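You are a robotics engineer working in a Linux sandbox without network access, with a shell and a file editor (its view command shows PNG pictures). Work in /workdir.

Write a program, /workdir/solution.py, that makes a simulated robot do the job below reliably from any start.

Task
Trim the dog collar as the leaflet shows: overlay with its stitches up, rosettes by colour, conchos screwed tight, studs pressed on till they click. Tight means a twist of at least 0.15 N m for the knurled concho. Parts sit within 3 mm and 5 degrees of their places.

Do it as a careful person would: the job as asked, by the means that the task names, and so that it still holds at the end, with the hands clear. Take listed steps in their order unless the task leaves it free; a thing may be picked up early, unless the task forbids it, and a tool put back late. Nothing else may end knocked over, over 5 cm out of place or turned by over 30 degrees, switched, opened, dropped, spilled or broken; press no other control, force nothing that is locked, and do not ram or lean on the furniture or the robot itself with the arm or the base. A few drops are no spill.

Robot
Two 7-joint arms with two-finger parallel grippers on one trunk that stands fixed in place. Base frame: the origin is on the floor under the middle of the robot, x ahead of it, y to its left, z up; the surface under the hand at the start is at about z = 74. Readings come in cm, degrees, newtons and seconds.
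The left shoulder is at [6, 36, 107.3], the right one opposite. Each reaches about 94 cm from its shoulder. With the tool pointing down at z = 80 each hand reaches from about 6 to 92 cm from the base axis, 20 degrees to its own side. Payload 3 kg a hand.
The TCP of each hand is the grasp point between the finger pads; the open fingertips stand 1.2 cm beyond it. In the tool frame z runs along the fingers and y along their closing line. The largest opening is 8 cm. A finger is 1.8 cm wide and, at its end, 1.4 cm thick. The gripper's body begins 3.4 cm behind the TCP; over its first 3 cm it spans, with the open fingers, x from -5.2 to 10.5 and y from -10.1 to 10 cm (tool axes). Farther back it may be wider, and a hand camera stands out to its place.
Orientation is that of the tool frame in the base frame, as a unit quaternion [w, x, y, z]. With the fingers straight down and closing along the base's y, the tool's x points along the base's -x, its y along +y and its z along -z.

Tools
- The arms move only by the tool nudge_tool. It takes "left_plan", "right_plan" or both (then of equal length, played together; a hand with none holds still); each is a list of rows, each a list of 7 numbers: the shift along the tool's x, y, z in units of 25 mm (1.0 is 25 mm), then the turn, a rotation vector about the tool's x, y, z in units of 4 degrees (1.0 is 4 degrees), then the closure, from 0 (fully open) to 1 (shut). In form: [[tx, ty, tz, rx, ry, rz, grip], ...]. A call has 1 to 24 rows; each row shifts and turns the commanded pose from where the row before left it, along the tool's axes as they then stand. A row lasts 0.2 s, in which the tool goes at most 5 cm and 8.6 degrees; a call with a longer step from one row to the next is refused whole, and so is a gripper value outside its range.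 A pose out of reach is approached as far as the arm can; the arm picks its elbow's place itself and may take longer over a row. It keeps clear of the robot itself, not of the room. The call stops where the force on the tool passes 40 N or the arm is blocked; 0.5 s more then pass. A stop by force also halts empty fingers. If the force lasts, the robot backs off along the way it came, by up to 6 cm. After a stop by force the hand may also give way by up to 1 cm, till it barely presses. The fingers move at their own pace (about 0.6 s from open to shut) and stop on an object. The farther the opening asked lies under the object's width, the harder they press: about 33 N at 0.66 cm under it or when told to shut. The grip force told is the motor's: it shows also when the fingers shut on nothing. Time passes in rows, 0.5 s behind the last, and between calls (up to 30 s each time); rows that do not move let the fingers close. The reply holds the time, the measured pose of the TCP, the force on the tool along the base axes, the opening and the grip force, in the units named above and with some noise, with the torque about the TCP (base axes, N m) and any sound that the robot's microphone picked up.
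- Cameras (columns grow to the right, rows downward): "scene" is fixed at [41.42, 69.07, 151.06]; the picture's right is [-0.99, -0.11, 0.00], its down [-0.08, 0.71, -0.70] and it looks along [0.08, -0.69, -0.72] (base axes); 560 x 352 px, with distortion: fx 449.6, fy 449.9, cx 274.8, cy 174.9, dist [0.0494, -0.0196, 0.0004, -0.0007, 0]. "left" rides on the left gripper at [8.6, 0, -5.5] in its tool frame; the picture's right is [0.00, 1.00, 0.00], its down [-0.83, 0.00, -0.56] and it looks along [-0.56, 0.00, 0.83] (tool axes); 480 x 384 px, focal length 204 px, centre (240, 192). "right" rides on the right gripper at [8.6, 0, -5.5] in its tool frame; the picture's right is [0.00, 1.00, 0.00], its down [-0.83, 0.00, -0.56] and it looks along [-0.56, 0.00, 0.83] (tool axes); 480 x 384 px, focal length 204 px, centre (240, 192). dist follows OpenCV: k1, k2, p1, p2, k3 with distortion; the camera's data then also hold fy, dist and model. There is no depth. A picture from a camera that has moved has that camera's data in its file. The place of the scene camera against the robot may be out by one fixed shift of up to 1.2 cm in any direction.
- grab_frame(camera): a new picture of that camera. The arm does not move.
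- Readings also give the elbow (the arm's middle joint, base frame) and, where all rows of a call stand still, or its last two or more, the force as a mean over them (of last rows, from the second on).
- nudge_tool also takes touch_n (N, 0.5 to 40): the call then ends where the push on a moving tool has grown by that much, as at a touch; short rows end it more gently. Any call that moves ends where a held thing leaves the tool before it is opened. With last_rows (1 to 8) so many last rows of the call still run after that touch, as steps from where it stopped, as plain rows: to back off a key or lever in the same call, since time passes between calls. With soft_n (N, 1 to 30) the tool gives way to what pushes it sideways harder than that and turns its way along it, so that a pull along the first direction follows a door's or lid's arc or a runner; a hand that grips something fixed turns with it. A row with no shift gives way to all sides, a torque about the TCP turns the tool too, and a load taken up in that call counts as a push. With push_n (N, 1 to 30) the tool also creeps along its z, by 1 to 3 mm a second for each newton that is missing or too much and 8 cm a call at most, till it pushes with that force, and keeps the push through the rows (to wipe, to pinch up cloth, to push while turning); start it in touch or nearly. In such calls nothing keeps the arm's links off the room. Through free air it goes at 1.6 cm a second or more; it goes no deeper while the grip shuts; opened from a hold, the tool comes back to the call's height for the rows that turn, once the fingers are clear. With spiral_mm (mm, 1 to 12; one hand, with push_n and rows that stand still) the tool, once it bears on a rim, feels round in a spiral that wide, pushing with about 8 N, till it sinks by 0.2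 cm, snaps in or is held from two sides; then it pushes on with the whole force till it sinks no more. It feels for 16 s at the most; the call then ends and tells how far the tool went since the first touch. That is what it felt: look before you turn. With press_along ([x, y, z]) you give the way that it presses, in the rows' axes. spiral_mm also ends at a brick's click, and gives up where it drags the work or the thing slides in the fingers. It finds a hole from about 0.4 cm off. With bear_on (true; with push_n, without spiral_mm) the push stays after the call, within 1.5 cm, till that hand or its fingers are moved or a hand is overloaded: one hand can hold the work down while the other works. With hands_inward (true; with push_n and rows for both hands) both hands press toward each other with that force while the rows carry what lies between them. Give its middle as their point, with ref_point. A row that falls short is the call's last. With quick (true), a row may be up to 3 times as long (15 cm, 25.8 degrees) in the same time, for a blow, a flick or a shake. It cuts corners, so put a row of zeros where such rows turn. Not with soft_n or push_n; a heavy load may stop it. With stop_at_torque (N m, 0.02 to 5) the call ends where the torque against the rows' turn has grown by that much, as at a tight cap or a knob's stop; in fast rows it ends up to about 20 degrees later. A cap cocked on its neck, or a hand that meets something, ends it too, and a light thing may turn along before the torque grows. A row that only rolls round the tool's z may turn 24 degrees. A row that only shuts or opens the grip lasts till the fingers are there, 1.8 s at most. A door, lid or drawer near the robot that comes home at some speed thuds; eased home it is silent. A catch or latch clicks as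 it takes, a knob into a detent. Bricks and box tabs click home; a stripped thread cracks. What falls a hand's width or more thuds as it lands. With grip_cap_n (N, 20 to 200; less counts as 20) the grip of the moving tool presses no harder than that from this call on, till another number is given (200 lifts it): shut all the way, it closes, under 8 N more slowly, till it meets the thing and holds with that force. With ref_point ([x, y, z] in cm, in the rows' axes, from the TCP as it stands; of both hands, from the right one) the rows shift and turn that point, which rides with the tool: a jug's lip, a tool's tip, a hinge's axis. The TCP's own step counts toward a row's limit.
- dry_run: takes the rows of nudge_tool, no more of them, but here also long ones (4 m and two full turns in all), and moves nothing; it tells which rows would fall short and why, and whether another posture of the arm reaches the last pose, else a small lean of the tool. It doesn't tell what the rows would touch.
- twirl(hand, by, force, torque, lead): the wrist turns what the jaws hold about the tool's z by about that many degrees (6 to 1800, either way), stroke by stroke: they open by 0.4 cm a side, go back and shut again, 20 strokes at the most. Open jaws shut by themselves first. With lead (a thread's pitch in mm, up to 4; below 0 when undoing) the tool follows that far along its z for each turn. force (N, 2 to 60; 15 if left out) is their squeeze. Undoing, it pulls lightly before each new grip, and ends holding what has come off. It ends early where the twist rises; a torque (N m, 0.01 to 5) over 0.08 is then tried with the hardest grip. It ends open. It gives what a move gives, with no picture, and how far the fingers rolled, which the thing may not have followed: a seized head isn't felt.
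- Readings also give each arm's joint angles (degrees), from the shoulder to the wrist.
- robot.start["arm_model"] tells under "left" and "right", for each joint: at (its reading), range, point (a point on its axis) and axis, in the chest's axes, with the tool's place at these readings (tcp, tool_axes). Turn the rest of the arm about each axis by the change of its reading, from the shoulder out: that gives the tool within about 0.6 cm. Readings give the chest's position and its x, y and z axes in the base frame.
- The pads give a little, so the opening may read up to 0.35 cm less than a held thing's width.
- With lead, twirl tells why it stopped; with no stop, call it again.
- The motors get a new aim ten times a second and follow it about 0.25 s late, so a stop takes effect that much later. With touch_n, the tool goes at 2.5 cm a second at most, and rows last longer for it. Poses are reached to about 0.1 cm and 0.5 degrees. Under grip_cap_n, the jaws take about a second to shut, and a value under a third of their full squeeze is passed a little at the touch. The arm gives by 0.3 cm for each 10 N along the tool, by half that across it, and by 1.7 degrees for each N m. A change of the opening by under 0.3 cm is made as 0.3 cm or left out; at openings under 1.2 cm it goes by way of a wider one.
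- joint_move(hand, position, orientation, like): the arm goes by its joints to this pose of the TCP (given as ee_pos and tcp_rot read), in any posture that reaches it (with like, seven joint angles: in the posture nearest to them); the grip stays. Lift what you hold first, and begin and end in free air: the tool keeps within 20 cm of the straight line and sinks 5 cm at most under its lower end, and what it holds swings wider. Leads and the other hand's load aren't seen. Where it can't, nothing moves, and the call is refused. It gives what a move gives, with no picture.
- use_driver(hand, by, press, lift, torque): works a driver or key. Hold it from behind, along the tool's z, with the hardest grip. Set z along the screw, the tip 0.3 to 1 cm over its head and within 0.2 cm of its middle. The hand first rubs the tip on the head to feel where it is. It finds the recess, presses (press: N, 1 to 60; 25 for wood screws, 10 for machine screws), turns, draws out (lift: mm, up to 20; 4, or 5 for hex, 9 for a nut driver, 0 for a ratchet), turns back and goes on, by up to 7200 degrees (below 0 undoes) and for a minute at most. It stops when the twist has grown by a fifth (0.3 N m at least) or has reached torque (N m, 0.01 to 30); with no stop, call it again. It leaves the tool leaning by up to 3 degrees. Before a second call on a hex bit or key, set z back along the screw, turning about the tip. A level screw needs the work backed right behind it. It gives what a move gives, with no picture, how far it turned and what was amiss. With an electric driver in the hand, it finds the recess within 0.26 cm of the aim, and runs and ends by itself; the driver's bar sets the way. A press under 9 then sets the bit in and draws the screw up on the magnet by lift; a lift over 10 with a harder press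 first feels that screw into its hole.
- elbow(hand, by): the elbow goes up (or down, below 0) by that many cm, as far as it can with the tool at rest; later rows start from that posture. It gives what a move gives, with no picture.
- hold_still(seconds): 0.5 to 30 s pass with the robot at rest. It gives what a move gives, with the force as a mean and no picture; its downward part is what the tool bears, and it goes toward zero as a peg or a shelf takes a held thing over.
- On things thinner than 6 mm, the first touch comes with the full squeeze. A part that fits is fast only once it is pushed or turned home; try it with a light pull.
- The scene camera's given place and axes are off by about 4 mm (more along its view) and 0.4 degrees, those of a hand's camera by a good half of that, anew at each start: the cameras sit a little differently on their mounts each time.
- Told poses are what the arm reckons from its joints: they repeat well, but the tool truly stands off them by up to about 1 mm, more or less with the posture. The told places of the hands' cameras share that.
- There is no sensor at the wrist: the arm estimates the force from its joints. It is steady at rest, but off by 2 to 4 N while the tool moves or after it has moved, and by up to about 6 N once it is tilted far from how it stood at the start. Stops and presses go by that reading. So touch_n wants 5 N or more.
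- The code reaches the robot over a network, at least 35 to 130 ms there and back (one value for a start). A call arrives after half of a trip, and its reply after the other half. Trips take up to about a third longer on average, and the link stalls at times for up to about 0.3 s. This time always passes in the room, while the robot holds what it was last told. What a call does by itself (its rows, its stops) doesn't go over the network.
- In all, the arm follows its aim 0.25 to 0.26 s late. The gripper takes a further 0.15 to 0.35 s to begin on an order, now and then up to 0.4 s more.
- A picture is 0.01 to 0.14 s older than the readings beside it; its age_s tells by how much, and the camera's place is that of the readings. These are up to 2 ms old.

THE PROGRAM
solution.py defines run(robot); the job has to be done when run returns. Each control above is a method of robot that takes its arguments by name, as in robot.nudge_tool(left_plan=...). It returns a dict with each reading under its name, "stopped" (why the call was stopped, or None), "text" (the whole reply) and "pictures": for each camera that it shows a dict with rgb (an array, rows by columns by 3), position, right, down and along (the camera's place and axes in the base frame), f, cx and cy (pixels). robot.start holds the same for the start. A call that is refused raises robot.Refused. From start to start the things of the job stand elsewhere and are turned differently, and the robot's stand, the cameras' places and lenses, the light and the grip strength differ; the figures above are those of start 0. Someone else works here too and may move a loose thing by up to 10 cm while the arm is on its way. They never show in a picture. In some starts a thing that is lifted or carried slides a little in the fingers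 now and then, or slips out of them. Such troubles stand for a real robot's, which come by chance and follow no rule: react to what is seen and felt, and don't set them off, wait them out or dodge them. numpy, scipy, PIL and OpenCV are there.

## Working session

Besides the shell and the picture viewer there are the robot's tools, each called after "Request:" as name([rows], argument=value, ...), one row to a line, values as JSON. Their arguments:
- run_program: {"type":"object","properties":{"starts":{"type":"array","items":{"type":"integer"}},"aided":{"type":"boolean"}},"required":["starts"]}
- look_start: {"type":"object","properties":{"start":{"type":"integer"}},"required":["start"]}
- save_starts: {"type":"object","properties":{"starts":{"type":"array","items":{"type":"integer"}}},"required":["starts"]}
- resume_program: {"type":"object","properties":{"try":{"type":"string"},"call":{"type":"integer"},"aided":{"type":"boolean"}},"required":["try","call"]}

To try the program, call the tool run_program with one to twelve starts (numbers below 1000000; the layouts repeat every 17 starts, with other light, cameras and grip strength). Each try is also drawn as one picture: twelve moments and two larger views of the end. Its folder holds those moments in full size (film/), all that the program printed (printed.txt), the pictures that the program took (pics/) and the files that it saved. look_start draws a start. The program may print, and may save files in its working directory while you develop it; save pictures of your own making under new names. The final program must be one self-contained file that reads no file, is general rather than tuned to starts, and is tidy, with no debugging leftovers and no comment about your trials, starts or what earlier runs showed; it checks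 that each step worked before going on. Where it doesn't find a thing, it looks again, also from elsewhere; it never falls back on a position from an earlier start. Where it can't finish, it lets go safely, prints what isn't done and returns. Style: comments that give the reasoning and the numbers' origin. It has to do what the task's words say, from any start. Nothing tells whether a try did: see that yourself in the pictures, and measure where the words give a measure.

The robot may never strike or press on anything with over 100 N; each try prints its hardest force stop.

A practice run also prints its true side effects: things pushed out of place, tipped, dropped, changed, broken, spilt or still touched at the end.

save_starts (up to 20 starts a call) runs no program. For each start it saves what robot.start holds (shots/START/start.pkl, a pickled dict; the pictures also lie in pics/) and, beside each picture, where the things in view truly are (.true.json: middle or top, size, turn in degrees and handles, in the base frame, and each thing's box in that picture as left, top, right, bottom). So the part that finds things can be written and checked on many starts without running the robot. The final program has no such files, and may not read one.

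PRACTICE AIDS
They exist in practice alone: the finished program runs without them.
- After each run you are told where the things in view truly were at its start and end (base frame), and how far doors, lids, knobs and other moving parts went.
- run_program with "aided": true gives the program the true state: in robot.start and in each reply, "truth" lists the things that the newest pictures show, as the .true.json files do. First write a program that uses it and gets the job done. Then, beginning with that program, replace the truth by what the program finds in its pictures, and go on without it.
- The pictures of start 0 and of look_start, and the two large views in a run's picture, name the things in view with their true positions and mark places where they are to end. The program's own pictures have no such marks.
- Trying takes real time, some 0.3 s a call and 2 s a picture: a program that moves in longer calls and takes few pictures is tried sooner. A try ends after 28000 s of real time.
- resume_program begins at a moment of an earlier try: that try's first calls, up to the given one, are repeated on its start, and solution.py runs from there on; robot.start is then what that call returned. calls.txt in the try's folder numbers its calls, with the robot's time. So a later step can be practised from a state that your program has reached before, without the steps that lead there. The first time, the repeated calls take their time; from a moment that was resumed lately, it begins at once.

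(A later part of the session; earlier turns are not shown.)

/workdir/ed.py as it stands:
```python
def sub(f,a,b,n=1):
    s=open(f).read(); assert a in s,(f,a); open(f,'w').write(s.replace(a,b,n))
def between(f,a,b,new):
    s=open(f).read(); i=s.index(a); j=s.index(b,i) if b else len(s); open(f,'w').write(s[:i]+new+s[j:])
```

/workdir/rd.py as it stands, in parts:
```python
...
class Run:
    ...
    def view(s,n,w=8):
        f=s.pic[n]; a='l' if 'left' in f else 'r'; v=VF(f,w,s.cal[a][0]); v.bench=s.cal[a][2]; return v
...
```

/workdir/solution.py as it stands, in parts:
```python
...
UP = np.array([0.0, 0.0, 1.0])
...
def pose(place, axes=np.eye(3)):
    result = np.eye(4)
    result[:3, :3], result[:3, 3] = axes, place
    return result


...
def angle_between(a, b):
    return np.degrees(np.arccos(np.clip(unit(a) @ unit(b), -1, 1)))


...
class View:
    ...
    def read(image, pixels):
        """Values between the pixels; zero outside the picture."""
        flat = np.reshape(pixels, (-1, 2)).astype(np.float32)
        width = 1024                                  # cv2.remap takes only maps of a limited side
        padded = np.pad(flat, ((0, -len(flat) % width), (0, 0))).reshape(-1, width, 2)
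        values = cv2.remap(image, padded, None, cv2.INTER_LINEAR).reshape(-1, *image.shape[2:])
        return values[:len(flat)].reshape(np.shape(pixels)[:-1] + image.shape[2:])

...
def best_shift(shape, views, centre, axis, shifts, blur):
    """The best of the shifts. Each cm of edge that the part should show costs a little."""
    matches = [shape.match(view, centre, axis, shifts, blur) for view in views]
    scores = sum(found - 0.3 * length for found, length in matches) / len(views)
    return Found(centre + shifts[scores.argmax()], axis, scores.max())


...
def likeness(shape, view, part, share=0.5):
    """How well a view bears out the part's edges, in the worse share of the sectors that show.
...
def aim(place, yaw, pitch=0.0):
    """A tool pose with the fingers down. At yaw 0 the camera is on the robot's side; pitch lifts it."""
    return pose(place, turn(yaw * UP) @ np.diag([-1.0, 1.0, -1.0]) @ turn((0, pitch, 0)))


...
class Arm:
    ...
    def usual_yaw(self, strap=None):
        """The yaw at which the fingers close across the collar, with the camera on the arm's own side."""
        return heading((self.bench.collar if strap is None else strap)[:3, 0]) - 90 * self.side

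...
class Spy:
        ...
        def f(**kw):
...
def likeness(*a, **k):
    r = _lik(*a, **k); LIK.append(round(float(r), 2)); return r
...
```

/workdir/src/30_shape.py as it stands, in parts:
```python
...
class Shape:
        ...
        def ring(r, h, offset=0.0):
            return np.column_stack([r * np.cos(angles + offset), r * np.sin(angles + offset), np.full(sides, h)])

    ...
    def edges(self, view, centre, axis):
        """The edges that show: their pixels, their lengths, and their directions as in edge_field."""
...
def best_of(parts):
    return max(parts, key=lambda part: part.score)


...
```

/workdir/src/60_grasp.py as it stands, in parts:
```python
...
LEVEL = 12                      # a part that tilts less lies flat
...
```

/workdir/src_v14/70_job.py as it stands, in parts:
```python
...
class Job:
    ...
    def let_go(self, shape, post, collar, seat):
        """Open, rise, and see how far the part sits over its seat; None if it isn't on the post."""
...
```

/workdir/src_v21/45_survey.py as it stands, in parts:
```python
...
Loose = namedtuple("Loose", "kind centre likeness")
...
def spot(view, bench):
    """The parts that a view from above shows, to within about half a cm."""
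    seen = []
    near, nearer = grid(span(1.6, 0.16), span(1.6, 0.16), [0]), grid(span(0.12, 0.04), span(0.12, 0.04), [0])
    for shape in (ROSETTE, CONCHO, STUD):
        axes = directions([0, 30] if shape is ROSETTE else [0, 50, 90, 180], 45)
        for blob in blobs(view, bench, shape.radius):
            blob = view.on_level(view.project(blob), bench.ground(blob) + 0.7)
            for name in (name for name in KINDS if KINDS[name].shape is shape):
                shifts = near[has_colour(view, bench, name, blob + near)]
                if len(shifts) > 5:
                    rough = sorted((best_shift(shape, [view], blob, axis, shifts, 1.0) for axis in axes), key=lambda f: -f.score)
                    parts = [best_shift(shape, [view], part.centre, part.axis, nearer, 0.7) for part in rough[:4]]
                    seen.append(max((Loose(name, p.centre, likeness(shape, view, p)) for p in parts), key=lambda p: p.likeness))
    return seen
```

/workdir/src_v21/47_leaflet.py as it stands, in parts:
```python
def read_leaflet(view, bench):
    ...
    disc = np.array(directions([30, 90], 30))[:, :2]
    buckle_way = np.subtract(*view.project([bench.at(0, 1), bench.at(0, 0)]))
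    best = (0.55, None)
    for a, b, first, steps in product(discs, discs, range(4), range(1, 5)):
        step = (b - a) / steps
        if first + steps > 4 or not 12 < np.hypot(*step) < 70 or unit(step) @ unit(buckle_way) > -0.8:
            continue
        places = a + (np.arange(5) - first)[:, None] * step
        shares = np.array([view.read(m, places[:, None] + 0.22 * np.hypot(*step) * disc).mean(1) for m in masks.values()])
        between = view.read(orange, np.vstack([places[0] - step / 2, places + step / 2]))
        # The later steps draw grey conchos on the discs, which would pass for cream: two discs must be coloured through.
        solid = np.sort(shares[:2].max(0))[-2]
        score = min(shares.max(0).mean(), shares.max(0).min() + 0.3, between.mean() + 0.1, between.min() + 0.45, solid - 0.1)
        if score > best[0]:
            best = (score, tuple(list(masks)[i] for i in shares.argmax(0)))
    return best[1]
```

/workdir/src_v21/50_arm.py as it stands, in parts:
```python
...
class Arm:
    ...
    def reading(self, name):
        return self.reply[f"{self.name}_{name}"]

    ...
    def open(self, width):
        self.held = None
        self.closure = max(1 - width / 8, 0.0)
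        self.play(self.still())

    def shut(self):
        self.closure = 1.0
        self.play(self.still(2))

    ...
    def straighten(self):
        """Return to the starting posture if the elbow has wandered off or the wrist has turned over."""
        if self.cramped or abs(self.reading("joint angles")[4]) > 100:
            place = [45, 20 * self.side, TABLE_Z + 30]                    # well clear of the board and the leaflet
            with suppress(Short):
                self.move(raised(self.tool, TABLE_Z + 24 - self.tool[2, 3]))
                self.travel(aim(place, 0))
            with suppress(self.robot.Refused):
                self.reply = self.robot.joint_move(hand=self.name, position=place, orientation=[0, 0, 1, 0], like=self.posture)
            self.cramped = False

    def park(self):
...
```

```bash
cd /workdir && cat src/75_job.py src/80_run.py
```

```text
# ---------------------------------------------------------------- the job
# For each part: its seat's height over the collar; how far it drops over its post's tip (a rosette right
# down, the others till thread or catch begins); the most it may then stand over its seat; and the likeness
# halfway between what pictures give with the part on the post and without it.
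Mount = namedtuple("Mount", "seat drop gap likeness")
MOUNTS = {ROSETTE: Mount(OVERLAY_SIZE[2], TALL_POST - OVERLAY_SIZE[2] - 0.1, 0.3, 0.5),
          CONCHO: Mount(OVERLAY_SIZE[2] + ROSETTE.height, 0.3, 0.6, 0.29),
          STUD: Mount(OVERLAY_SIZE[2], 0.4, 0.45, 0.52)}
THREAD_TURN, THREAD_LEAD = 1440, 0.7          # degrees till a concho is home, and mm a turn


class Job(Handler):
    def __init__(self, robot):
        super().__init__(robot)
        self.colours = None
        self.collar = None          # its frame as last seen from the post in hand
        self.lowered = None         # the kind and post of a part that may already be on

    # ------------------------------------------------------------ getting ready
    def prepare(self):
        arm = self.use(self.arms[0])
        for place in ((48, 0, 102), (42, 8, 106), (56, -6, 106)):
            collar = find_jig(arm.look_from(np.array(place), 0))
            if collar is not None:
                break
        else:
            raise Stuck("the collar's jig isn't to be seen")
        for arm in self.arms:
            arm.bench = Bench(collar)
        for arm, lookouts in zip(self.arms, (("far", "left"), ("right",))):
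            self.use(arm)
            for name in lookouts:
                self.survey(arm.bench.at(*LOOKOUTS[name]))
            self.attempt(self.calibrate, arm)
        self.read_colours()

    def calibrate(self, arm):
        """Touch the board for its height, then see the collar from all round."""
        self.use(arm)
        spot, yaw = self.free_spots(arm.bench.at(-8, 0))[0], arm.usual_yaw()
        arm.travel(aim(spot + TRAVEL * UP, yaw))
        arm.shut()
        arm.move(aim(spot + (FINGERTIP + 0.8) * UP, yaw), step=2)
        if not arm.feel(raised(arm.tool, -1.8)):
            raise Trouble("the board wasn't felt where it was seen")
        bench = Bench(raised(arm.bench.collar, arm.tool[2, 3] - FINGERTIP - arm.bench.top))
        arm.travel(aim(bench.at(0, 0, TRAVEL), yaw))
        views = [arm.look()]
        # Turning shows where the camera sits on the hand; two heights show which way it looks.
        views += [arm.look_from(bench.at(0, y * arm.side, height), yaw + swing * arm.side) for y, height, swing in
                  ((2, 8.5, 90), (2, 8.5, 45), (2, 8.5, 0), (2, 8.5, -45), (2, 8.5, -90), (6, TRAVEL, 0))]
        result = calibrate(views, bench.collar)
        if result is None:
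            raise Trouble(f"the {arm.name} camera's views of the collar don't agree")
        arm.correction, arm.bench = result[0], Bench(result[1])
        arm.middle += finger_middle(views[0])

    def read_colours(self):
        """Read the leaflet, pitched so that it shows above the fingers.

        It takes two like readings that name just the rosettes that were seen, or four that don't.
        """
        arm, votes = self.arm, Counter()
        lying = sorted(part.kind for part in self.loose if KINDS[part.kind].shape is ROSETTE and part.likeness > SURE)
        for (x, height), y in product(((0, 24), (2, 21), (-3, 26)), (0, -5, 5)):
            self.colours = read_leaflet(arm.look_from(arm.bench.at(x, y, height), 0, -35), arm.bench)
            if self.colours:
                votes[self.colours] += 1 + (sorted(self.colours) == lying)
                if votes[self.colours] >= 4:
                    return
        raise Stuck("the leaflet can't be read")

    # ------------------------------------------------------------ over the posts
    def see_collar(self):
        """Measure the collar from where the hand is, so that the arm's errors there cancel."""
        arm, here = self.arm, self.arm.tool
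        self.collar = track_seams(arm.look(), arm.bench.collar, COLLAR_SEAMS)
        for change in ((-3, 0, -1, 0, 0, 0), (0, 0, -2, 0, 0, 30), (0, 0, -2, 0, 0, -30)):
            if self.collar is None:
                arm.move(moved(here, change), step=1.5)
                self.collar = track_seams(arm.look(), arm.bench.collar, COLLAR_SEAMS)
                arm.move(here, step=1.5)
        if self.collar is None:
            raise Stuck("the collar is no longer in its place")

    def thread_on(self, first_touch, depth):
        """Lower the held part from where it meets a post's tip; True if it sank about this deep."""
        arm = self.arm

        def sunk():
            return first_touch[2, 3] - arm.tool[2, 3]

        arm.close_in(first_touch, 0.3)
        arm.feel(raised(first_touch, -depth - 0.15))
        if -0.35 < sunk() < depth - 0.13:             # any higher, it stands on something other than the tip
            arm.play(arm.still(3), push_n=8, spiral_mm=4)
        return sunk() > max(depth - 0.2, depth / 2)   # the part's height in the fingers is known to 0.15

    def over(self, post, height):
        return aim(self.post(post, height, self.collar), self.arm.usual_yaw(self.collar))

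    def gap_under(self, shape, post):
        """Rise and look how far the part stands over its seat, to about a mm; None if it isn't on the post."""
        arm, mount = self.arm, MOUNTS[shape]
        centre = self.post(post, mount.seat + shape.height / 2, self.collar)
        arm.move(raised(arm.tool, 1.5), step=0.8)
        for swing in (0, 45, -45):                    # from some sides a shiny wall only mirrors its ground
            arm.travel(self.over(post, mount.seat + shape.height + 3.6) @ pose((0, 0, 0), turn(swing * UP)))
            view = arm.look()
            shifts = grid([0], span(0.12, 0.03), span(0.9, 0.02)) @ arm.tool[:3, :3].T
            seen = best_shift(shape, [view], centre, UP, shifts, 0.7)
            gap = (seen.centre - centre)[2]
            if likeness(shape, view, seen, share=1) > mount.likeness and -0.35 < gap < mount.gap:
                return gap
        return None

    # ------------------------------------------------------------ the overlay
    def take_overlay(self):
        """Pick the overlay up by its middle."""
        for x, y in ((4, 0), (0, 6), (0, -6), (-8, 0), (-14, 0)):
            rough = find_overlay(self.arm.look_from(self.arm.bench.at(x, y, 25), 0), self.arm.bench)
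            if rough is not None:
                break
        else:
            raise Trouble("the overlay isn't to be seen")
        arm = self.use_for(rough[:3, 3], self.post(0))
        bench, strap = arm.bench, rough
        arm.travel(aim(bench.at(0, 0, TRAVEL), arm.usual_yaw()))          # the overlay will hide the collar here
        self.see_collar()
        self.tried.append(rough[:3, 3])
        # The leaflet leans over the board's far edge, within the gripper's half width of the overlay.
        # So the hand stays back, opened wide, and its far finger draws the overlay along the rests.
        x, y, _ = bench.local(rough[:3, 3])
        back = np.clip(x - 11.5, 0, 1.5)
        along = POST_PITCH / 2 - y % POST_PITCH if abs(x) < 4.5 else 0    # by the collar, the fingers go between posts
        arm.open(OVERLAY_SIZE[0] + 1.0 + 2 * back)

        def grip_on(frame):
            return aim(apply(frame, (-back, along, FINGERTIP - OVERLAY_SIZE[2] - 0.15)), arm.usual_yaw(frame))

        for height in (5, 4):
            arm.travel(raised(grip_on(strap), height))
            strap = track_overlay(arm.look(), strap)
            if strap is None:
                if count_near(self.tried, rough[:3, 3]) > 1:
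                    self.grope_for_overlay(grip_on(rough))
                raise Trouble("the overlay doesn't lie flat where it was seen")
        grip = grip_on(strap)
        grip[2, 3] = max(grip[2, 3], self.floors_under(grip).max() + FINGERTIP + 0.06)
        self.reach_down(grip, "overlay")
        arm.open(OVERLAY_SIZE[0] + 0.5)
        arm.grasp("overlay", OVERLAY_SIZE[0], strap[:3, 3], UP)
        if self.rests is None:
            self.rests = arm.held.origin

    def floors_under(self, grip):
        """The height of board or bare jig under each finger's way to the overlay's edge."""
        bench = self.arm.bench
        return bench.top + COLLAR_THICK * bench.within(apply(grip, grid([0], (-2.2, 2.2), [0])), *JIG, 0.9)

    def grope_for_overlay(self, grip):
        """A leaning overlay can't be measured. Take it as low as each finger gets, to lay it on its rests again."""
        arm, floors = self.arm, self.floors_under(grip)
        opening = OVERLAY_SIZE[0] + 1.6
        grip = moved(grip, (0, 0, 0, np.degrees((floors[0] - floors[1]) / opening), 0, 0))
        grip[2, 3] = floors.mean() + FINGERTIP + 0.15
        arm.open(opening)
        arm.move(raised(grip, 3), step=2)
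        if arm.feel(grip, step=0.25):
            arm.move(raised(arm.tool, 0.25))
        arm.grasp("overlay", OVERLAY_SIZE[0] - 0.1, arm.tool[:3, 3], UP)  # it is narrower for its lean

    def mount_overlay(self):
        self.take_overlay()
        arm, seat = self.arm, raised(self.collar, OVERLAY_SIZE[2])
        # A third of a degree uses up the holes' play at the outer posts, so the later tries feel for it.
        for twist in (0, 0, 0.3, -0.3):
            arm.travel(aim(arm.bench.at(0, 0, TRAVEL), arm.usual_yaw()))
            strap = track_overlay(arm.look(), pose(apply(arm.tool, arm.held.centre), seat[:3, :3]))
            if strap is None:
                raise Trouble("the overlay has shifted in the fingers")
            tool = moved(seat, (0, 0, 0, 0, 0, twist)) @ np.linalg.inv(strap) @ arm.tool
            if self.thread_on(raised(tool, TALL_POST), TALL_POST - 0.25):     # then the fingertips meet the collar
                break
        else:
            raise Trouble("the overlay doesn't go over the posts")
        arm.open(OVERLAY_SIZE[0] + 0.9)
        arm.move(raised(arm.tool, 4.5), step=1.5)
        strap = track_seams(arm.look(), seat, OVERLAY_SEAMS)
        if strap is None or np.linalg.norm((strap - seat)[:3, 3]) > 0.25:
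            raise Trouble("the overlay doesn't lie flat on the collar")

    # ------------------------------------------------------------ rosettes, conchos and studs
    def mount(self, kind, post):
        """Bring a part onto its post, unless an earlier attempt has left one there, and fasten it."""
        shape = KINDS[kind].shape
        if self.lowered != (kind, post) or not self.still_on(shape, post):
            self.set_on(kind, post)
        centre = self.post(post, MOUNTS[shape].seat + shape.height / 2)
        self.mounted.append(Obstacle(centre, shape.radius, centre[2] + shape.height / 2))
        self.loose = [part for part in self.loose if np.linalg.norm((part.centre - centre)[:2]) > 0.9]
        if shape is CONCHO:
            self.tighten(post)
        if shape is STUD:
            self.press(post)

    def hover(self, post, height, offset=np.eye(4)):
        self.collar = self.arm.bench.collar
        self.arm.travel(self.over(post, height) @ offset)
        self.see_collar()

    def still_on(self, shape, post):
        self.use_for(self.post(post)).open(8)
        self.hover(post, TRAVEL)
        return self.gap_under(shape, post) is not None

    def set_on(self, kind, post):
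        """Fetch a part, drop it over its post and see that it sits there."""
        self.fetch(kind, self.post(post))
        arm, shape = self.arm, KINDS[kind].shape
        tip, offset = (SHORT_POST if post % 2 else TALL_POST) + shape.height / 2, pose(-arm.held.centre)
        self.lowered = kind, post                     # even one that slips on the way may land on its post
        for each in self.arms:
            each.clicked = False
        self.hover(post, tip + 2.0, offset)
        if not self.thread_on(self.over(post, tip) @ offset, MOUNTS[shape].drop) and not arm.clicked:
            raise Trouble(f"the {kind} doesn't go on its post")
        arm.open(2 * shape.radius + 0.9)
        if self.gap_under(shape, post) is None and not arm.clicked:
            raise Trouble(f"the {kind} doesn't sit on its post")

    def vacant(self, kind):
        """The fingers have the last word: where they find no part, the next attempt fetches one."""
        self.lowered = None
        self.mounted.pop()
        return Trouble(f"the fingers find no {kind} on the post")

    def tighten(self, post):
        """Screw a concho home. The fingertips stay 2.5 mm over the short posts, which their circle crosses."""
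        arm, turned = self.arm, 0
        grip = self.over(post, SHORT_POST + FINGERTIP + 0.25)
        arm.travel(raised(grip, 2.2))
        # A third over the 0.15 N m asked, as the wrist only estimates it; less if the pads slip before that.
        for torque in [0.2] * 6 + [0.17]:
            # The hand creeps up by as much as 0.6 mm a stroke, so it's set anew after every three.
            arm.open(2 * CONCHO.radius + 0.9)
            self.reach_down(grip, "concho")
            arm.shut()
            if arm.reading("grip_width") < CONCHO.radius:
                raise self.vacant("concho")
            arm.reply = self.robot.twirl(hand=arm.name, by=450, force=15, torque=torque, lead=THREAD_LEAD)
            turned += arm.reply.get("fingers rolled", 0)
            if "rose to the torque" in arm.reply["text"]:
                break
        else:
            raise Trouble("the concho doesn't come tight")
        arm.open(2 * CONCHO.radius + 0.9)
        # A concho that has caught askew binds early and high. Home, it stands 3 mm lower than loose.
        gap = self.gap_under(CONCHO, post)
        if turned < THREAD_TURN - 90 and (gap is None or gap > 0.2):
            raise Trouble("the concho isn't down on its rosette")

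    def press(self, post):
        """Press a stud home with the shut fingertips; a grip on its smooth wall can slip before the click."""
        arm = self.arm
        if any(each.clicked for each in self.arms):
            return
        top = self.over(post, MOUNTS[STUD].seat + STUD.height + FINGERTIP)
        arm.travel(raised(top, 2.4))
        arm.shut()
        arm.move(raised(top, 0.8), step=1)
        touched = arm.feel(raised(top, -0.5)) or arm.tool[2, 3] > top[2, 3] - 0.35
        # The arm gives 0.3 cm for 10 N, so each row adds about 6 N. The studs click at about 20 N.
        for _ in range(8):
            if touched and not arm.clicked and arm.reading("force")[2] < 30:
                arm.play([[0, 0, 0.08, 0, 0, 0, arm.closure]])
        arm.move(raised(top, 1.0), step=1)
        if not arm.clicked:
            raise self.vacant("stud")

    # ------------------------------------------------------------ the whole
    def attempt(self, step, *arguments):
        """Do a step; after a mishap clear the hand, look where things now lie, and do it again."""
        for repeat in range(10):
            try:
                if repeat:
                    place = self.arm.tool[:3, 3]
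                    self.clear_hand()
                    self.survey(np.append(place[:2] - (3, 0), self.arm.bench.top + 19))
                return step(*arguments)
            except Trouble as trouble:
                reason = str(trouble)
                print(f"Once more: {reason}.")
        raise Stuck(reason)

    def lay_overlay(self):
        self.attempt(self.mount_overlay)

    def set_rosettes(self):
        for post, kind in zip(TALL_POSTS[::-1], self.colours):
            self.attempt(self.mount, kind, post)

    def screw_conchos(self):
        for post in TALL_POSTS:
            self.attempt(self.mount, "concho", post)

    def press_studs(self):
        for post in SHORT_POSTS:
            self.attempt(self.mount, "stud", post)

    def withdraw(self):
        """Leave nothing in the hand, and the hand clear of the work. What can't be set down is let go of."""
        arm = self.arm or self.arms[0]
        for step in [self.clear_hand] * bool(arm.held) + [lambda: arm.open(max(arm.reading("grip_width") + 0.6, 2)), arm.park]:
            try:
                step()
            except (Trouble, self.robot.Refused) as trouble:
                print(f"While withdrawing: {trouble}.")


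def run(robot):
    job = Job(robot)
    stages = [("reading the leaflet", job.prepare), ("the overlay", job.lay_overlay), ("the rosettes", job.set_rosettes),
              ("the conchos", job.screw_conchos), ("the studs", job.press_studs)]
    try:
        while stages:
            stages[0][1]()
            stages.pop(0)
        print("The collar is trimmed.")
    except (Stuck, Trouble, robot.Refused) as reason:
        print(f"Not finished: {', '.join(name for name, _ in stages)}. The reason: {reason}.")
    job.withdraw()
```

```bash
cd /workdir && cp -r src src_v24 && cat src/*.py > solution.py && python3 -c "import solution" && wc -l solution.py && awk '{ if (length($0) > 124) print FILENAME": "FNR": "length($0) }' solution.py; python3 -m pyflakes solution.py 2>&1 | head; grep -n -i "trial\|start [0-9]\|earlier run\|debug\|open(\"" solution.py; md5sum solution.py
```

```text
1608 solution.py
solution.py: 648: 129
solution.py: 650: 128
solution.py: 685: 125
solution.py: 893: 127
solution.py: 1590: 127
python3.13: No module named pyflakes
40698f153f047efaa24b60bbd04bb112  solution.py
```

```bash
cd /workdir && cat > /tmp/fix.py <<'EOF'
from ed import sub
sub('src/45_survey.py', '''                    rough = sorted((best_shift(shape, [view], blob, axis, shifts, 1.0) for axis in axes), key=lambda f: -f.score)
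                    parts = [best_shift(shape, [view], part.centre, part.axis, nearer, 0.7) for part in rough[:4]]
                    seen.append(max((Loose(name, p.centre, likeness(shape, view, p)) for p in parts), key=lambda p: p.likeness))
''', '''                    rough = [best_shift(shape, [view], blob, axis, shifts, 1.0) for axis in axes]
                    rough.sort(key=lambda part: -part.score)
                    parts = [best_shift(shape, [view], part.centre, part.axis, nearer, 0.7) for part in rough[:4]]
                    judged = [Loose(name, part.centre, likeness(shape, view, part)) for part in parts]
                    seen.append(max(judged, key=lambda part: part.likeness))
''')
sub('src/47_leaflet.py', '''        shares = np.array([view.read(m, places[:, None] + 0.22 * np.hypot(*step) * disc).mean(1) for m in masks.values()])
''', '''        spots = places[:, None] + 0.22 * np.hypot(*step) * disc
        shares = np.array([view.read(mask, spots).mean(1) for mask in masks.values()])
''')
sub('src/47_leaflet.py', '''        score = min(shares.max(0).mean(), shares.max(0).min() + 0.3, between.mean() + 0.1, between.min() + 0.45, solid - 0.1)
''', '''        filled = shares.max(0)
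        score = min(filled.mean(), filled.min() + 0.3, between.mean() + 0.1, between.min() + 0.45, solid - 0.1)
''')
sub('src/50_arm.py', '''                self.reply = self.robot.joint_move(hand=self.name, position=place, orientation=[0, 0, 1, 0], like=self.posture)
''', '''                self.reply = self.robot.joint_move(hand=self.name, position=place, orientation=[0, 0, 1, 0],
                                                   like=self.posture)
''')
sub('src/75_job.py', '''        for step in [self.clear_hand] * bool(arm.held) + [lambda: arm.open(max(arm.reading("grip_width") + 0.6, 2)), arm.park]:
''', '''        for step in [self.clear_hand] * bool(arm.held) + [arm.let_go, arm.park]:
''')
sub('src/70_job.py', '''        arm.open(max(arm.reading("grip_width") + 0.6, 2))
''', '''        arm.let_go()
''')
sub('src/50_arm.py', '''    def shut(self):
''', '''    def let_go(self):
        self.open(max(self.reading("grip_width") + 0.6, 2))

    def shut(self):
''')
EOF
PYTHONPATH=. python3 /tmp/fix.py && cat src/*.py > solution.py && python3 -c "import solution" && awk '{ if (length($0) > 120) print FNR": "length($0) }' solution.py | wc -l; python3 - <<'EOF'
# unused top-level names / undefined names
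import ast,builtins,re
src=open('/workdir/solution.py').read(); t=ast.parse(src)
defs=set()
for n in ast.walk(t):
    if isinstance(n,(ast.FunctionDef,ast.ClassDef)): defs.add(n.name)
for n in t.body:
    if isinstance(n,ast.Assign):
        for x in ast.walk(n):
            if isinstance(x,ast.Name) and isinstance(x.ctx,ast.Store): defs.add(x.id)
    if isinstance(n,(ast.Import,ast.ImportFrom)):
        for a in n.names: defs.add(a.asname or a.name)
for d in sorted(defs):
    if len(re.findall(r'\b'+d+r'\b',src))<2: print('unused',d)
stores={x.id for x in ast.walk(t) if isinstance(x,ast.Name) and isinstance(x.ctx,ast.Store)}|{a.arg for x in ast.walk(t) if isinstance(x,ast.arguments) for a in x.args+([x.vararg] if x.vararg else [])+([x.kwarg] if x.kwarg else [])}|defs|set(dir(builtins))|{x.name for x in ast.walk(t) if isinstance(x,ast.ExceptHandler)}
print({x.id for x in ast.walk(t) if isinstance(x,ast.Name)}-stores)
EOF
awk '{ if (length($0) > 120) print FNR": "$0 }' solution.py
```

```text
7
set()
196:             edges.append((ring(r, h), ring(2 * half * r, 0, np.pi / 2), ring(*normals[i]), ring(*normals[i + 1]), sharp))
302:     rough = [best_of(best_shift(shape, views, centre, f.axis, near, 1.0) for centre in (f.centre, place)) for f in rough]
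606:     xx, xy, yy = (cv2.GaussianBlur(p.sum(-1) * soften, (0, 0), 0.7 * radius / cell) for p in (dx * dx, dx * dy, dy * dy))
686:         # The later steps draw grey conchos on the discs, which would pass for cream: two discs must be coloured through.
988:     depths = [d for d in (0.3, 0.5, 0.7, 0.85, 0.92, 1.0, 1.07, 1.14) if d > 0.8 or angle_between(part.axis, UP) > LEVEL]
1029:         tools = [aim(top, arm.usual_yaw() + swing) @ pose(offset) for swing in (0, 45, -45, 90, -90) for offset in offsets]
1607:     stages = [("reading the leaflet", job.prepare), ("the overlay", job.lay_overlay), ("the rosettes", job.set_rosettes),
```

```bash
cd /workdir && cat > /tmp/fix.py <<'EOF'
from ed import sub
sub('src/30_shape.py', '''            edges.append((ring(r, h), ring(2 * half * r, 0, np.pi / 2), ring(*normals[i]), ring(*normals[i + 1]), sharp))
''', '''            edges.append((ring(r, h), ring(2 * half * r, 0, np.pi / 2), ring(*normals[i]), ring(*normals[i + 1]),
                          sharp))
''')
sub('src/30_shape.py', '''    rough = [best_of(best_shift(shape, views, centre, f.axis, near, 1.0) for centre in (f.centre, place)) for f in rough]
''', '''    rough = [best_of(best_shift(shape, views, at, f.axis, near, 1.0) for at in (f.centre, place)) for f in rough]
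''')
sub('src/45_survey.py', '''    xx, xy, yy = (cv2.GaussianBlur(p.sum(-1) * soften, (0, 0), 0.7 * radius / cell) for p in (dx * dx, dx * dy, dy * dy))
''', '''    blur = 0.7 * radius / cell
    xx, xy, yy = (cv2.GaussianBlur(p.sum(-1) * soften, (0, 0), blur) for p in (dx * dx, dx * dy, dy * dy))
''')
sub('src/47_leaflet.py', '''        # The later steps draw grey conchos on the discs, which would pass for cream: two discs must be coloured through.
''', '''        # Later steps draw grey conchos on the discs, which would pass for cream: two must be coloured through.
''')
sub('src/60_grasp.py', '''    depths = [d for d in (0.3, 0.5, 0.7, 0.85, 0.92, 1.0, 1.07, 1.14) if d > 0.8 or angle_between(part.axis, UP) > LEVEL]
''', '''    depths = [0.3, 0.5, 0.7] * int(angle_between(part.axis, UP) > LEVEL) + [0.85, 0.92, 1.0, 1.07, 1.14]
''')
sub('src/60_grasp.py', '''        tools = [aim(top, arm.usual_yaw() + swing) @ pose(offset) for swing in (0, 45, -45, 90, -90) for offset in offsets]
''', '''        tools = [aim(top, arm.usual_yaw() + swing) @ pose(offset)
                 for swing in (0, 45, -45, 90, -90) for offset in offsets]
''')
sub('src/80_run.py', '''    stages = [("reading the leaflet", job.prepare), ("the overlay", job.lay_overlay), ("the rosettes", job.set_rosettes),
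              ("the conchos", job.screw_conchos), ("the studs", job.press_studs)]
''', '''    stages = [("reading the leaflet", job.prepare), ("the overlay", job.lay_overlay),
              ("the rosettes", job.set_rosettes), ("the conchos", job.screw_conchos), ("the studs", job.press_studs)]
''')
EOF
PYTHONPATH=. python3 /tmp/fix.py && cat src/*.py > solution.py && python3 -c "import solution" && awk '{ if (length($0) > 120) print FNR": "$0 }' solution.py; md5sum solution.py; cp solution.py final_a.py.txt
```

```text
d90e418e4475d0c2812f48a9742ee7b0  solution.py
```

Request:
run_program(starts=[204,205,206,207])

```text
start 204: the program ran to its end; ended at 1771 s after 1076 calls; force stops 0; side effects: none; picture: runs/025_start204/film.png
truly, at the start (base frame, cm): overlay strap middle [69.7, 1.5, 76.3], turned -90.0 degrees; teal leather rosette middle [64.0, 23.5, 76.4], turned -90.0 degrees; red leather rosette middle [64.0, -12.5, 76.4], turned -90.0 degrees; cream leather rosette middle [64.0, -20.5, 76.4], turned -90.0 degrees; red leather rosette middle [64.0, 15.5, 76.4], turned -90.0 degrees; teal leather rosette middle [64.0, 7.5, 76.4], turned -90.0 degrees; knurled concho middle [46.6, 29.5, 76.1], turned 14.0 degrees; knurled concho middle [48.8, 21.5, 76.1], turned -82.0 degrees; knurled concho middle [47.8, 12.7, 76.1], turned 148.0 degrees; knurled concho middle [36.1, 18.4, 74.7], turned 6.0 degrees; knurled concho middle [37.4, 7.2, 75.2], turned -47.0 degrees; brass stud middle [46.7, -3.8, 76.0], turned -57.0 degrees; brass stud middle [50.0, -11.5, 76.0], turned 90.0 degrees; brass stud middle [50.0, -16.5, 76.0], turned 90.0 degrees; brass stud middle [39.3, -5.4, 76.0], turned 14.0 degrees; brass stud middle [43.9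, -13.1, 76.0], turned 75.0 degrees
truly, at the end (base frame, cm): overlay strap middle [56.9, 1.5, 76.0], turned -90.0 degrees; teal leather rosette middle [57.1, -11.3, 76.4], turned -90.0 degrees; red leather rosette middle [57.0, -4.9, 76.4], turned -89.0 degrees; knurled concho middle [57.0, -4.9, 77.3], turned -92.0 degrees; knurled concho middle [57.0, -11.3, 77.3], turned 146.0 degrees; brass stud middle [57.0, -8.1, 76.8], turned 23.0 degrees; brass stud middle [57.0, -14.5, 76.8], turned 92.0 degrees; yellow duster middle [71.2, 55.9, 76.3], its own corners [[82.1, 58.5, 74.2], [72.7, 56.9, 74.0], [63.5, 46.8, 74.1], [73.2, 58.8, 80.2]], 20% lying open
The collar is trimmed.

start 205: the program ran to its end; ended at 1583 s after 1005 calls; force stops 0; side effects: none; picture: runs/025_start205/film.png
truly, at the start (base frame, cm): overlay strap middle [69.7, 1.5, 76.3], turned -90.0 degrees; teal leather rosette middle [64.0, 23.5, 76.4], turned -90.0 degrees; red leather rosette middle [64.0, -12.5, 76.4], turned -90.0 degrees; cream leather rosette middle [64.0, -20.5, 76.4], turned -90.0 degrees; red leather rosette middle [64.0, 15.5, 76.4], turned -90.0 degrees; teal leather rosette middle [64.0, 7.5, 76.4], turned -90.0 degrees; knurled concho middle [46.0, 22.2, 76.1], turned -18.0 degrees; knurled concho middle [48.8, 15.8, 76.1], turned 44.0 degrees; knurled concho middle [49.1, 6.9, 76.1], turned -148.0 degrees; knurled concho middle [40.4, 19.4, 76.1], turned -84.0 degrees; knurled concho middle [37.4, 13.4, 75.3], turned 52.0 degrees; brass stud middle [51.7, -3.7, 76.0], turned -87.0 degrees; brass stud middle [47.5, -12.1, 76.0], turned -59.0 degrees; brass stud middle [52.1, -16.7, 76.0], turned 99.0 degrees; brass stud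 middle [41.4, -4.5, 76.0], turned 90.0 degrees; brass stud middle [44.5, -11.5, 76.0], turned 90.0 degrees
truly, at the end (base frame, cm): overlay strap middle [57.0, 1.5, 76.0], turned -90.0 degrees; teal leather rosette middle [57.0, -11.3, 76.4], turned -91.0 degrees; red leather rosette middle [57.1, -4.9, 76.4], turned -91.0 degrees; cream leather rosette middle [57.0, 1.5, 76.4], turned -90.0 degrees; red leather rosette middle [57.1, 7.9, 76.4], turned -88.0 degrees; teal leather rosette middle [57.0, 14.3, 76.4], turned -90.0 degrees; knurled concho middle [57.0, 1.5, 77.3], turned -33.0 degrees; knurled concho middle [57.1, -4.9, 77.3], turned 36.0 degrees; knurled concho middle [57.1, -11.3, 77.3], turned -162.0 degrees; knurled concho middle [57.0, 7.9, 77.3], turned -94.0 degrees; knurled concho middle [57.0, 14.3, 77.3], turned 20.0 degrees; brass stud middle [57.1, -8.1, 76.8], turned -170.0 degrees; brass stud middle [57.1, -14.5, 76.8], turned 90.0 degrees; yellow duster middle [71.2, 55.9, 76.3], its own corners [[82.1, 58.5, 74.2], [72.7, 56.9, 74.0], [63.5, 46.8, 74.1], [73.2, 58.8, 80.2]], 20% lying open
Once more: no loose concho lies where one was seen.
Once more: no loose concho lies where one was seen.
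The collar is trimmed.

start 206: the program ran to its end; ended at 1711 s after 1110 calls; force stops 0; side effects: none; picture: runs/025_start206/film.png
truly, at the start (base frame, cm): overlay strap middle [74.7, -8.5, 76.3], turned -90.0 degrees; teal leather rosette middle [69.0, 13.5, 76.4], turned -90.0 degrees; red leather rosette middle [69.0, -22.5, 76.4], turned -90.0 degrees; cream leather rosette middle [69.0, -30.5, 76.4], turned -90.0 degrees; red leather rosette middle [69.0, 5.5, 76.4], turned -90.0 degrees; teal leather rosette middle [69.0, -2.5, 76.4], turned -90.0 degrees; knurled concho middle [53.9, 17.1, 76.1], turned -40.0 degrees; knurled concho middle [55.1, 11.0, 76.1], turned -128.0 degrees; knurled concho middle [55.1, -2.5, 76.1], turned -40.0 degrees; knurled concho middle [43.7, 10.9, 76.1], turned -104.0 degrees; knurled concho middle [48.8, -4.1, 76.1], turned 65.0 degrees; brass stud middle [57.4, -17.8, 76.0], turned 8.0 degrees; brass stud middle [51.6, -21.5, 76.0], turned 67.0 degrees; brass stud middle [56.7, -27.1, 76.0], turned -159.0 degrees; brass stud middle [44.2, -19.7, 76.0], turned 92.0 degrees; brass stud middle [40.7, -24.6, 74.6], turned -65.0 degrees
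truly, at the end (base frame, cm): overlay strap middle [62.0, -8.4, 76.0], turned -90.0 degrees; teal leather rosette middle [62.1, -21.2, 76.4], turned -89.0 degrees; red leather rosette middle [62.0, -14.8, 76.4], turned -90.0 degrees; cream leather rosette middle [62.1, -8.4, 76.4], turned -90.0 degrees; red leather rosette middle [62.1, -2.0, 76.4], turned -90.0 degrees; teal leather rosette middle [62.1, 4.4, 76.4], turned -90.0 degrees; knurled concho middle [62.0, -2.0, 77.3], turned -50.0 degrees; knurled concho middle [62.0, -8.4, 77.3], turned -142.0 degrees; knurled concho middle [62.0, -21.2, 77.3], turned -45.0 degrees; knurled concho middle [62.0, 4.4, 77.3], turned -113.0 degrees; knurled concho middle [62.0, -14.8, 77.3], turned 57.0 degrees; brass stud middle [62.0, 7.6, 76.8], turned 97.0 degrees; brass stud middle [62.0, 1.2, 76.8], turned 67.0 degrees; brass stud middle [62.0, -18.0, 76.8], turned 92.0 degrees; brass stud middle [62.0, -24.4, 76.8], turned 157.0 degrees; brass stud middle [62.0, -11.6, 76.8], turned -71.0 degrees
Once more: no loose concho lies where one was seen.
Once more: no loose concho lies where one was seen.
Once more: no loose concho lies where one was seen.
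Once more: the stud slipped out of the fingers.
The collar is trimmed.

start 207: the program ran to its end; ended at 1498 s after 916 calls; force stops 0; side effects: none; picture: runs/025_start207/film.png
truly, at the start (base frame, cm): overlay strap middle [74.7, 6.5, 76.3], turned -90.0 degrees; teal leather rosette middle [69.0, 28.5, 76.4], turned -90.0 degrees; red leather rosette middle [69.0, -7.5, 76.4], turned -90.0 degrees; cream leather rosette middle [69.0, -15.5, 76.4], turned -90.0 degrees; red leather rosette middle [69.0, 20.5, 76.4], turned -90.0 degrees; teal leather rosette middle [69.0, 12.5, 76.4], turned -90.0 degrees; knurled concho middle [52.7, 34.9, 76.1], turned 119.0 degrees; knurled concho middle [52.4, 24.3, 76.1], turned -90.0 degrees; knurled concho middle [51.2, 11.7, 76.1], turned 78.0 degrees; knurled concho middle [46.4, 22.1, 76.1], turned -123.0 degrees; knurled concho middle [46.3, 16.4, 76.1], turned 72.0 degrees; brass stud middle [53.6, 1.7, 76.0], turned 80.0 degrees; brass stud middle [54.3, -8.5, 76.0], turned 168.0 degrees; brass stud middle [55.0, -11.5, 76.0], turned 90.0 degrees; brass stud middle [44.7, 0.0, 76.0], turned -176.0 degrees; brass stud middle [44.7, -3.6, 76.0], turned 100.0 degrees
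truly, at the end (base frame, cm): overlay strap middle [62.1, 6.5, 76.0], turned -90.0 degrees; teal leather rosette middle [62.1, -6.3, 76.4], turned -93.0 degrees; red leather rosette middle [61.9, 0.1, 76.4], turned -91.0 degrees; cream leather rosette middle [62.0, 6.5, 76.4], turned -92.0 degrees; red leather rosette middle [62.0, 12.9, 76.4], turned -90.0 degrees; teal leather rosette middle [62.0, 19.3, 76.4], turned -89.0 degrees; knurled concho middle [62.0, 12.9, 77.3], turned 98.0 degrees; knurled concho middle [62.0, 0.1, 77.3], turned -99.0 degrees; knurled concho middle [62.0, 19.3, 77.3], turned 69.0 degrees; knurled concho middle [62.0, 6.5, 77.3], turned -132.0 degrees; knurled concho middle [62.0, -6.3, 77.3], turned 60.0 degrees; brass stud middle [62.0, 22.5, 76.8], turned 72.0 degrees; brass stud middle [62.0, 9.7, 76.8], turned 167.0 degrees; brass stud middle [62.0, 3.3, 76.8], turned 89.0 degrees; brass stud middle [62.0, 16.1, 76.8], turned -176.0 degrees; brass stud middle [62.0, -3.1, 76.8], turned 100.0 degrees
The collar is trimmed.
```

View /workdir/runs/025_start204/film.png

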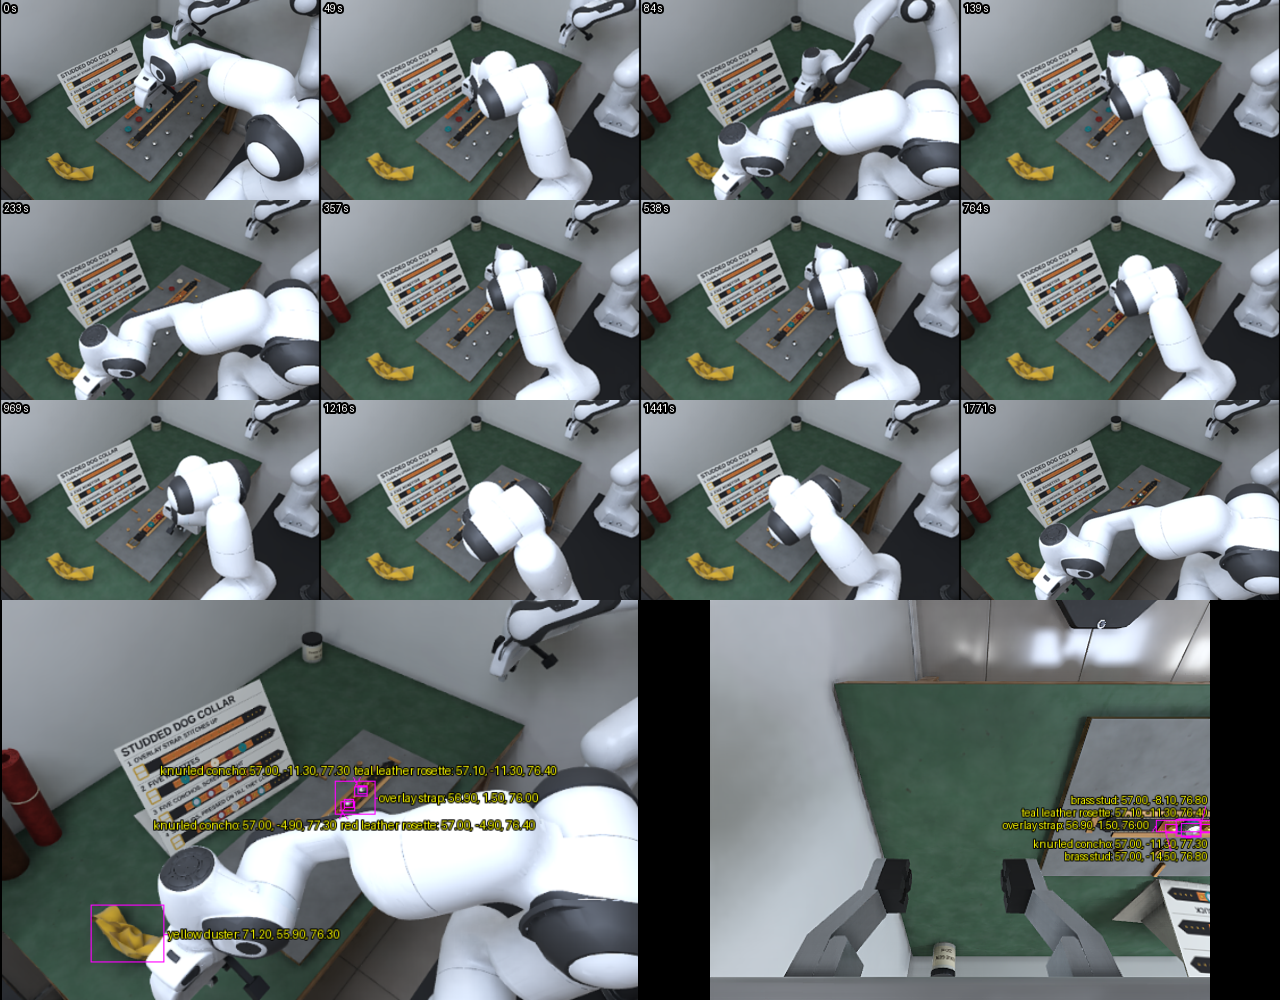

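```bash
cd /workdir && ls runs/025_start204 runs/025_start204/film && tail -5 runs/025_start204/calls.txt && cat runs/025_start20[4-7]/printed.txt | head -30
```

```text
runs/025_start204:
calls.txt
film
film.png
pics
printed.txt
solution.py

runs/025_start204/film:
00_0s.png
01_49s.png
02_84s.png
03_139s.png
04_233s.png
05_357s.png
06_538s.png
07_764s.png
08_969s.png
09_1216s.png
10_1441s.png
11_1771s.png
1072 1762.9 s nudge_tool
1073 1764.3 s nudge_tool
1074 1765.2 s nudge_tool
1075 1766.0 s nudge_tool
1076 1770.8 s nudge_tool
The collar is trimmed.
Once more: no loose concho lies where one was seen.
Once more: no loose concho lies where one was seen.
The collar is trimmed.
Once more: no loose concho lies where one was seen.
Once more: no loose concho lies where one was seen.
Once more: no loose concho lies where one was seen.
Once more: the stud slipped out of the fingers.
The collar is trimmed.
The collar is trimmed.
```

```bash
cd /workdir; grep -a -c "gone from its place" runs/*/log.txt | grep -v ":0" | head -20; echo; grep -a -h "Once more" runs/0{14,15,16,17,18,19,21}_*/log.txt | sort | uniq -c | sort -rn | head -20
```

```text
runs/013_start0/log.txt:1
runs/014_start104/log.txt:1
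runs/014_start5/log.txt:9
runs/016_start104/log.txt:1

     57 Once more: induced drop.
     24 Once more: the stud doesn't go on its post.
     20 Once more: no cream rosette is to be found.
     13 Once more: the stud doesn't click.
     13 Once more: no concho is to be found.
     12 Once more: the fingers find no room at the stud.
     11 Once more: no concho lies where one was seen.
      9 Once more: the stud is gone from its place.
      9 Once more: the fingers find no room at the cream rosette.
      7 Once more: no stud lies where one was seen.
      6 Once more: the fingers met something at the concho.
      6 Once more: the fingers didn't get the stud by its sides.
      6 Once more: no loose concho lies where one was seen.
      5 Once more: the stud doesn't sit on its post.
      5 Once more: the left arm fell short.
      5 Once more: the concho slipped out of the fingers.
      4 Once more: the stud won't stand upright.
      4 Once more: the fingers find no room at the concho.
      4 Once more: the collar's stitches aren't where they were.
      4 Once more: no stud is to be found.grep: runs/015_*/log.txt: No such file or directory
```

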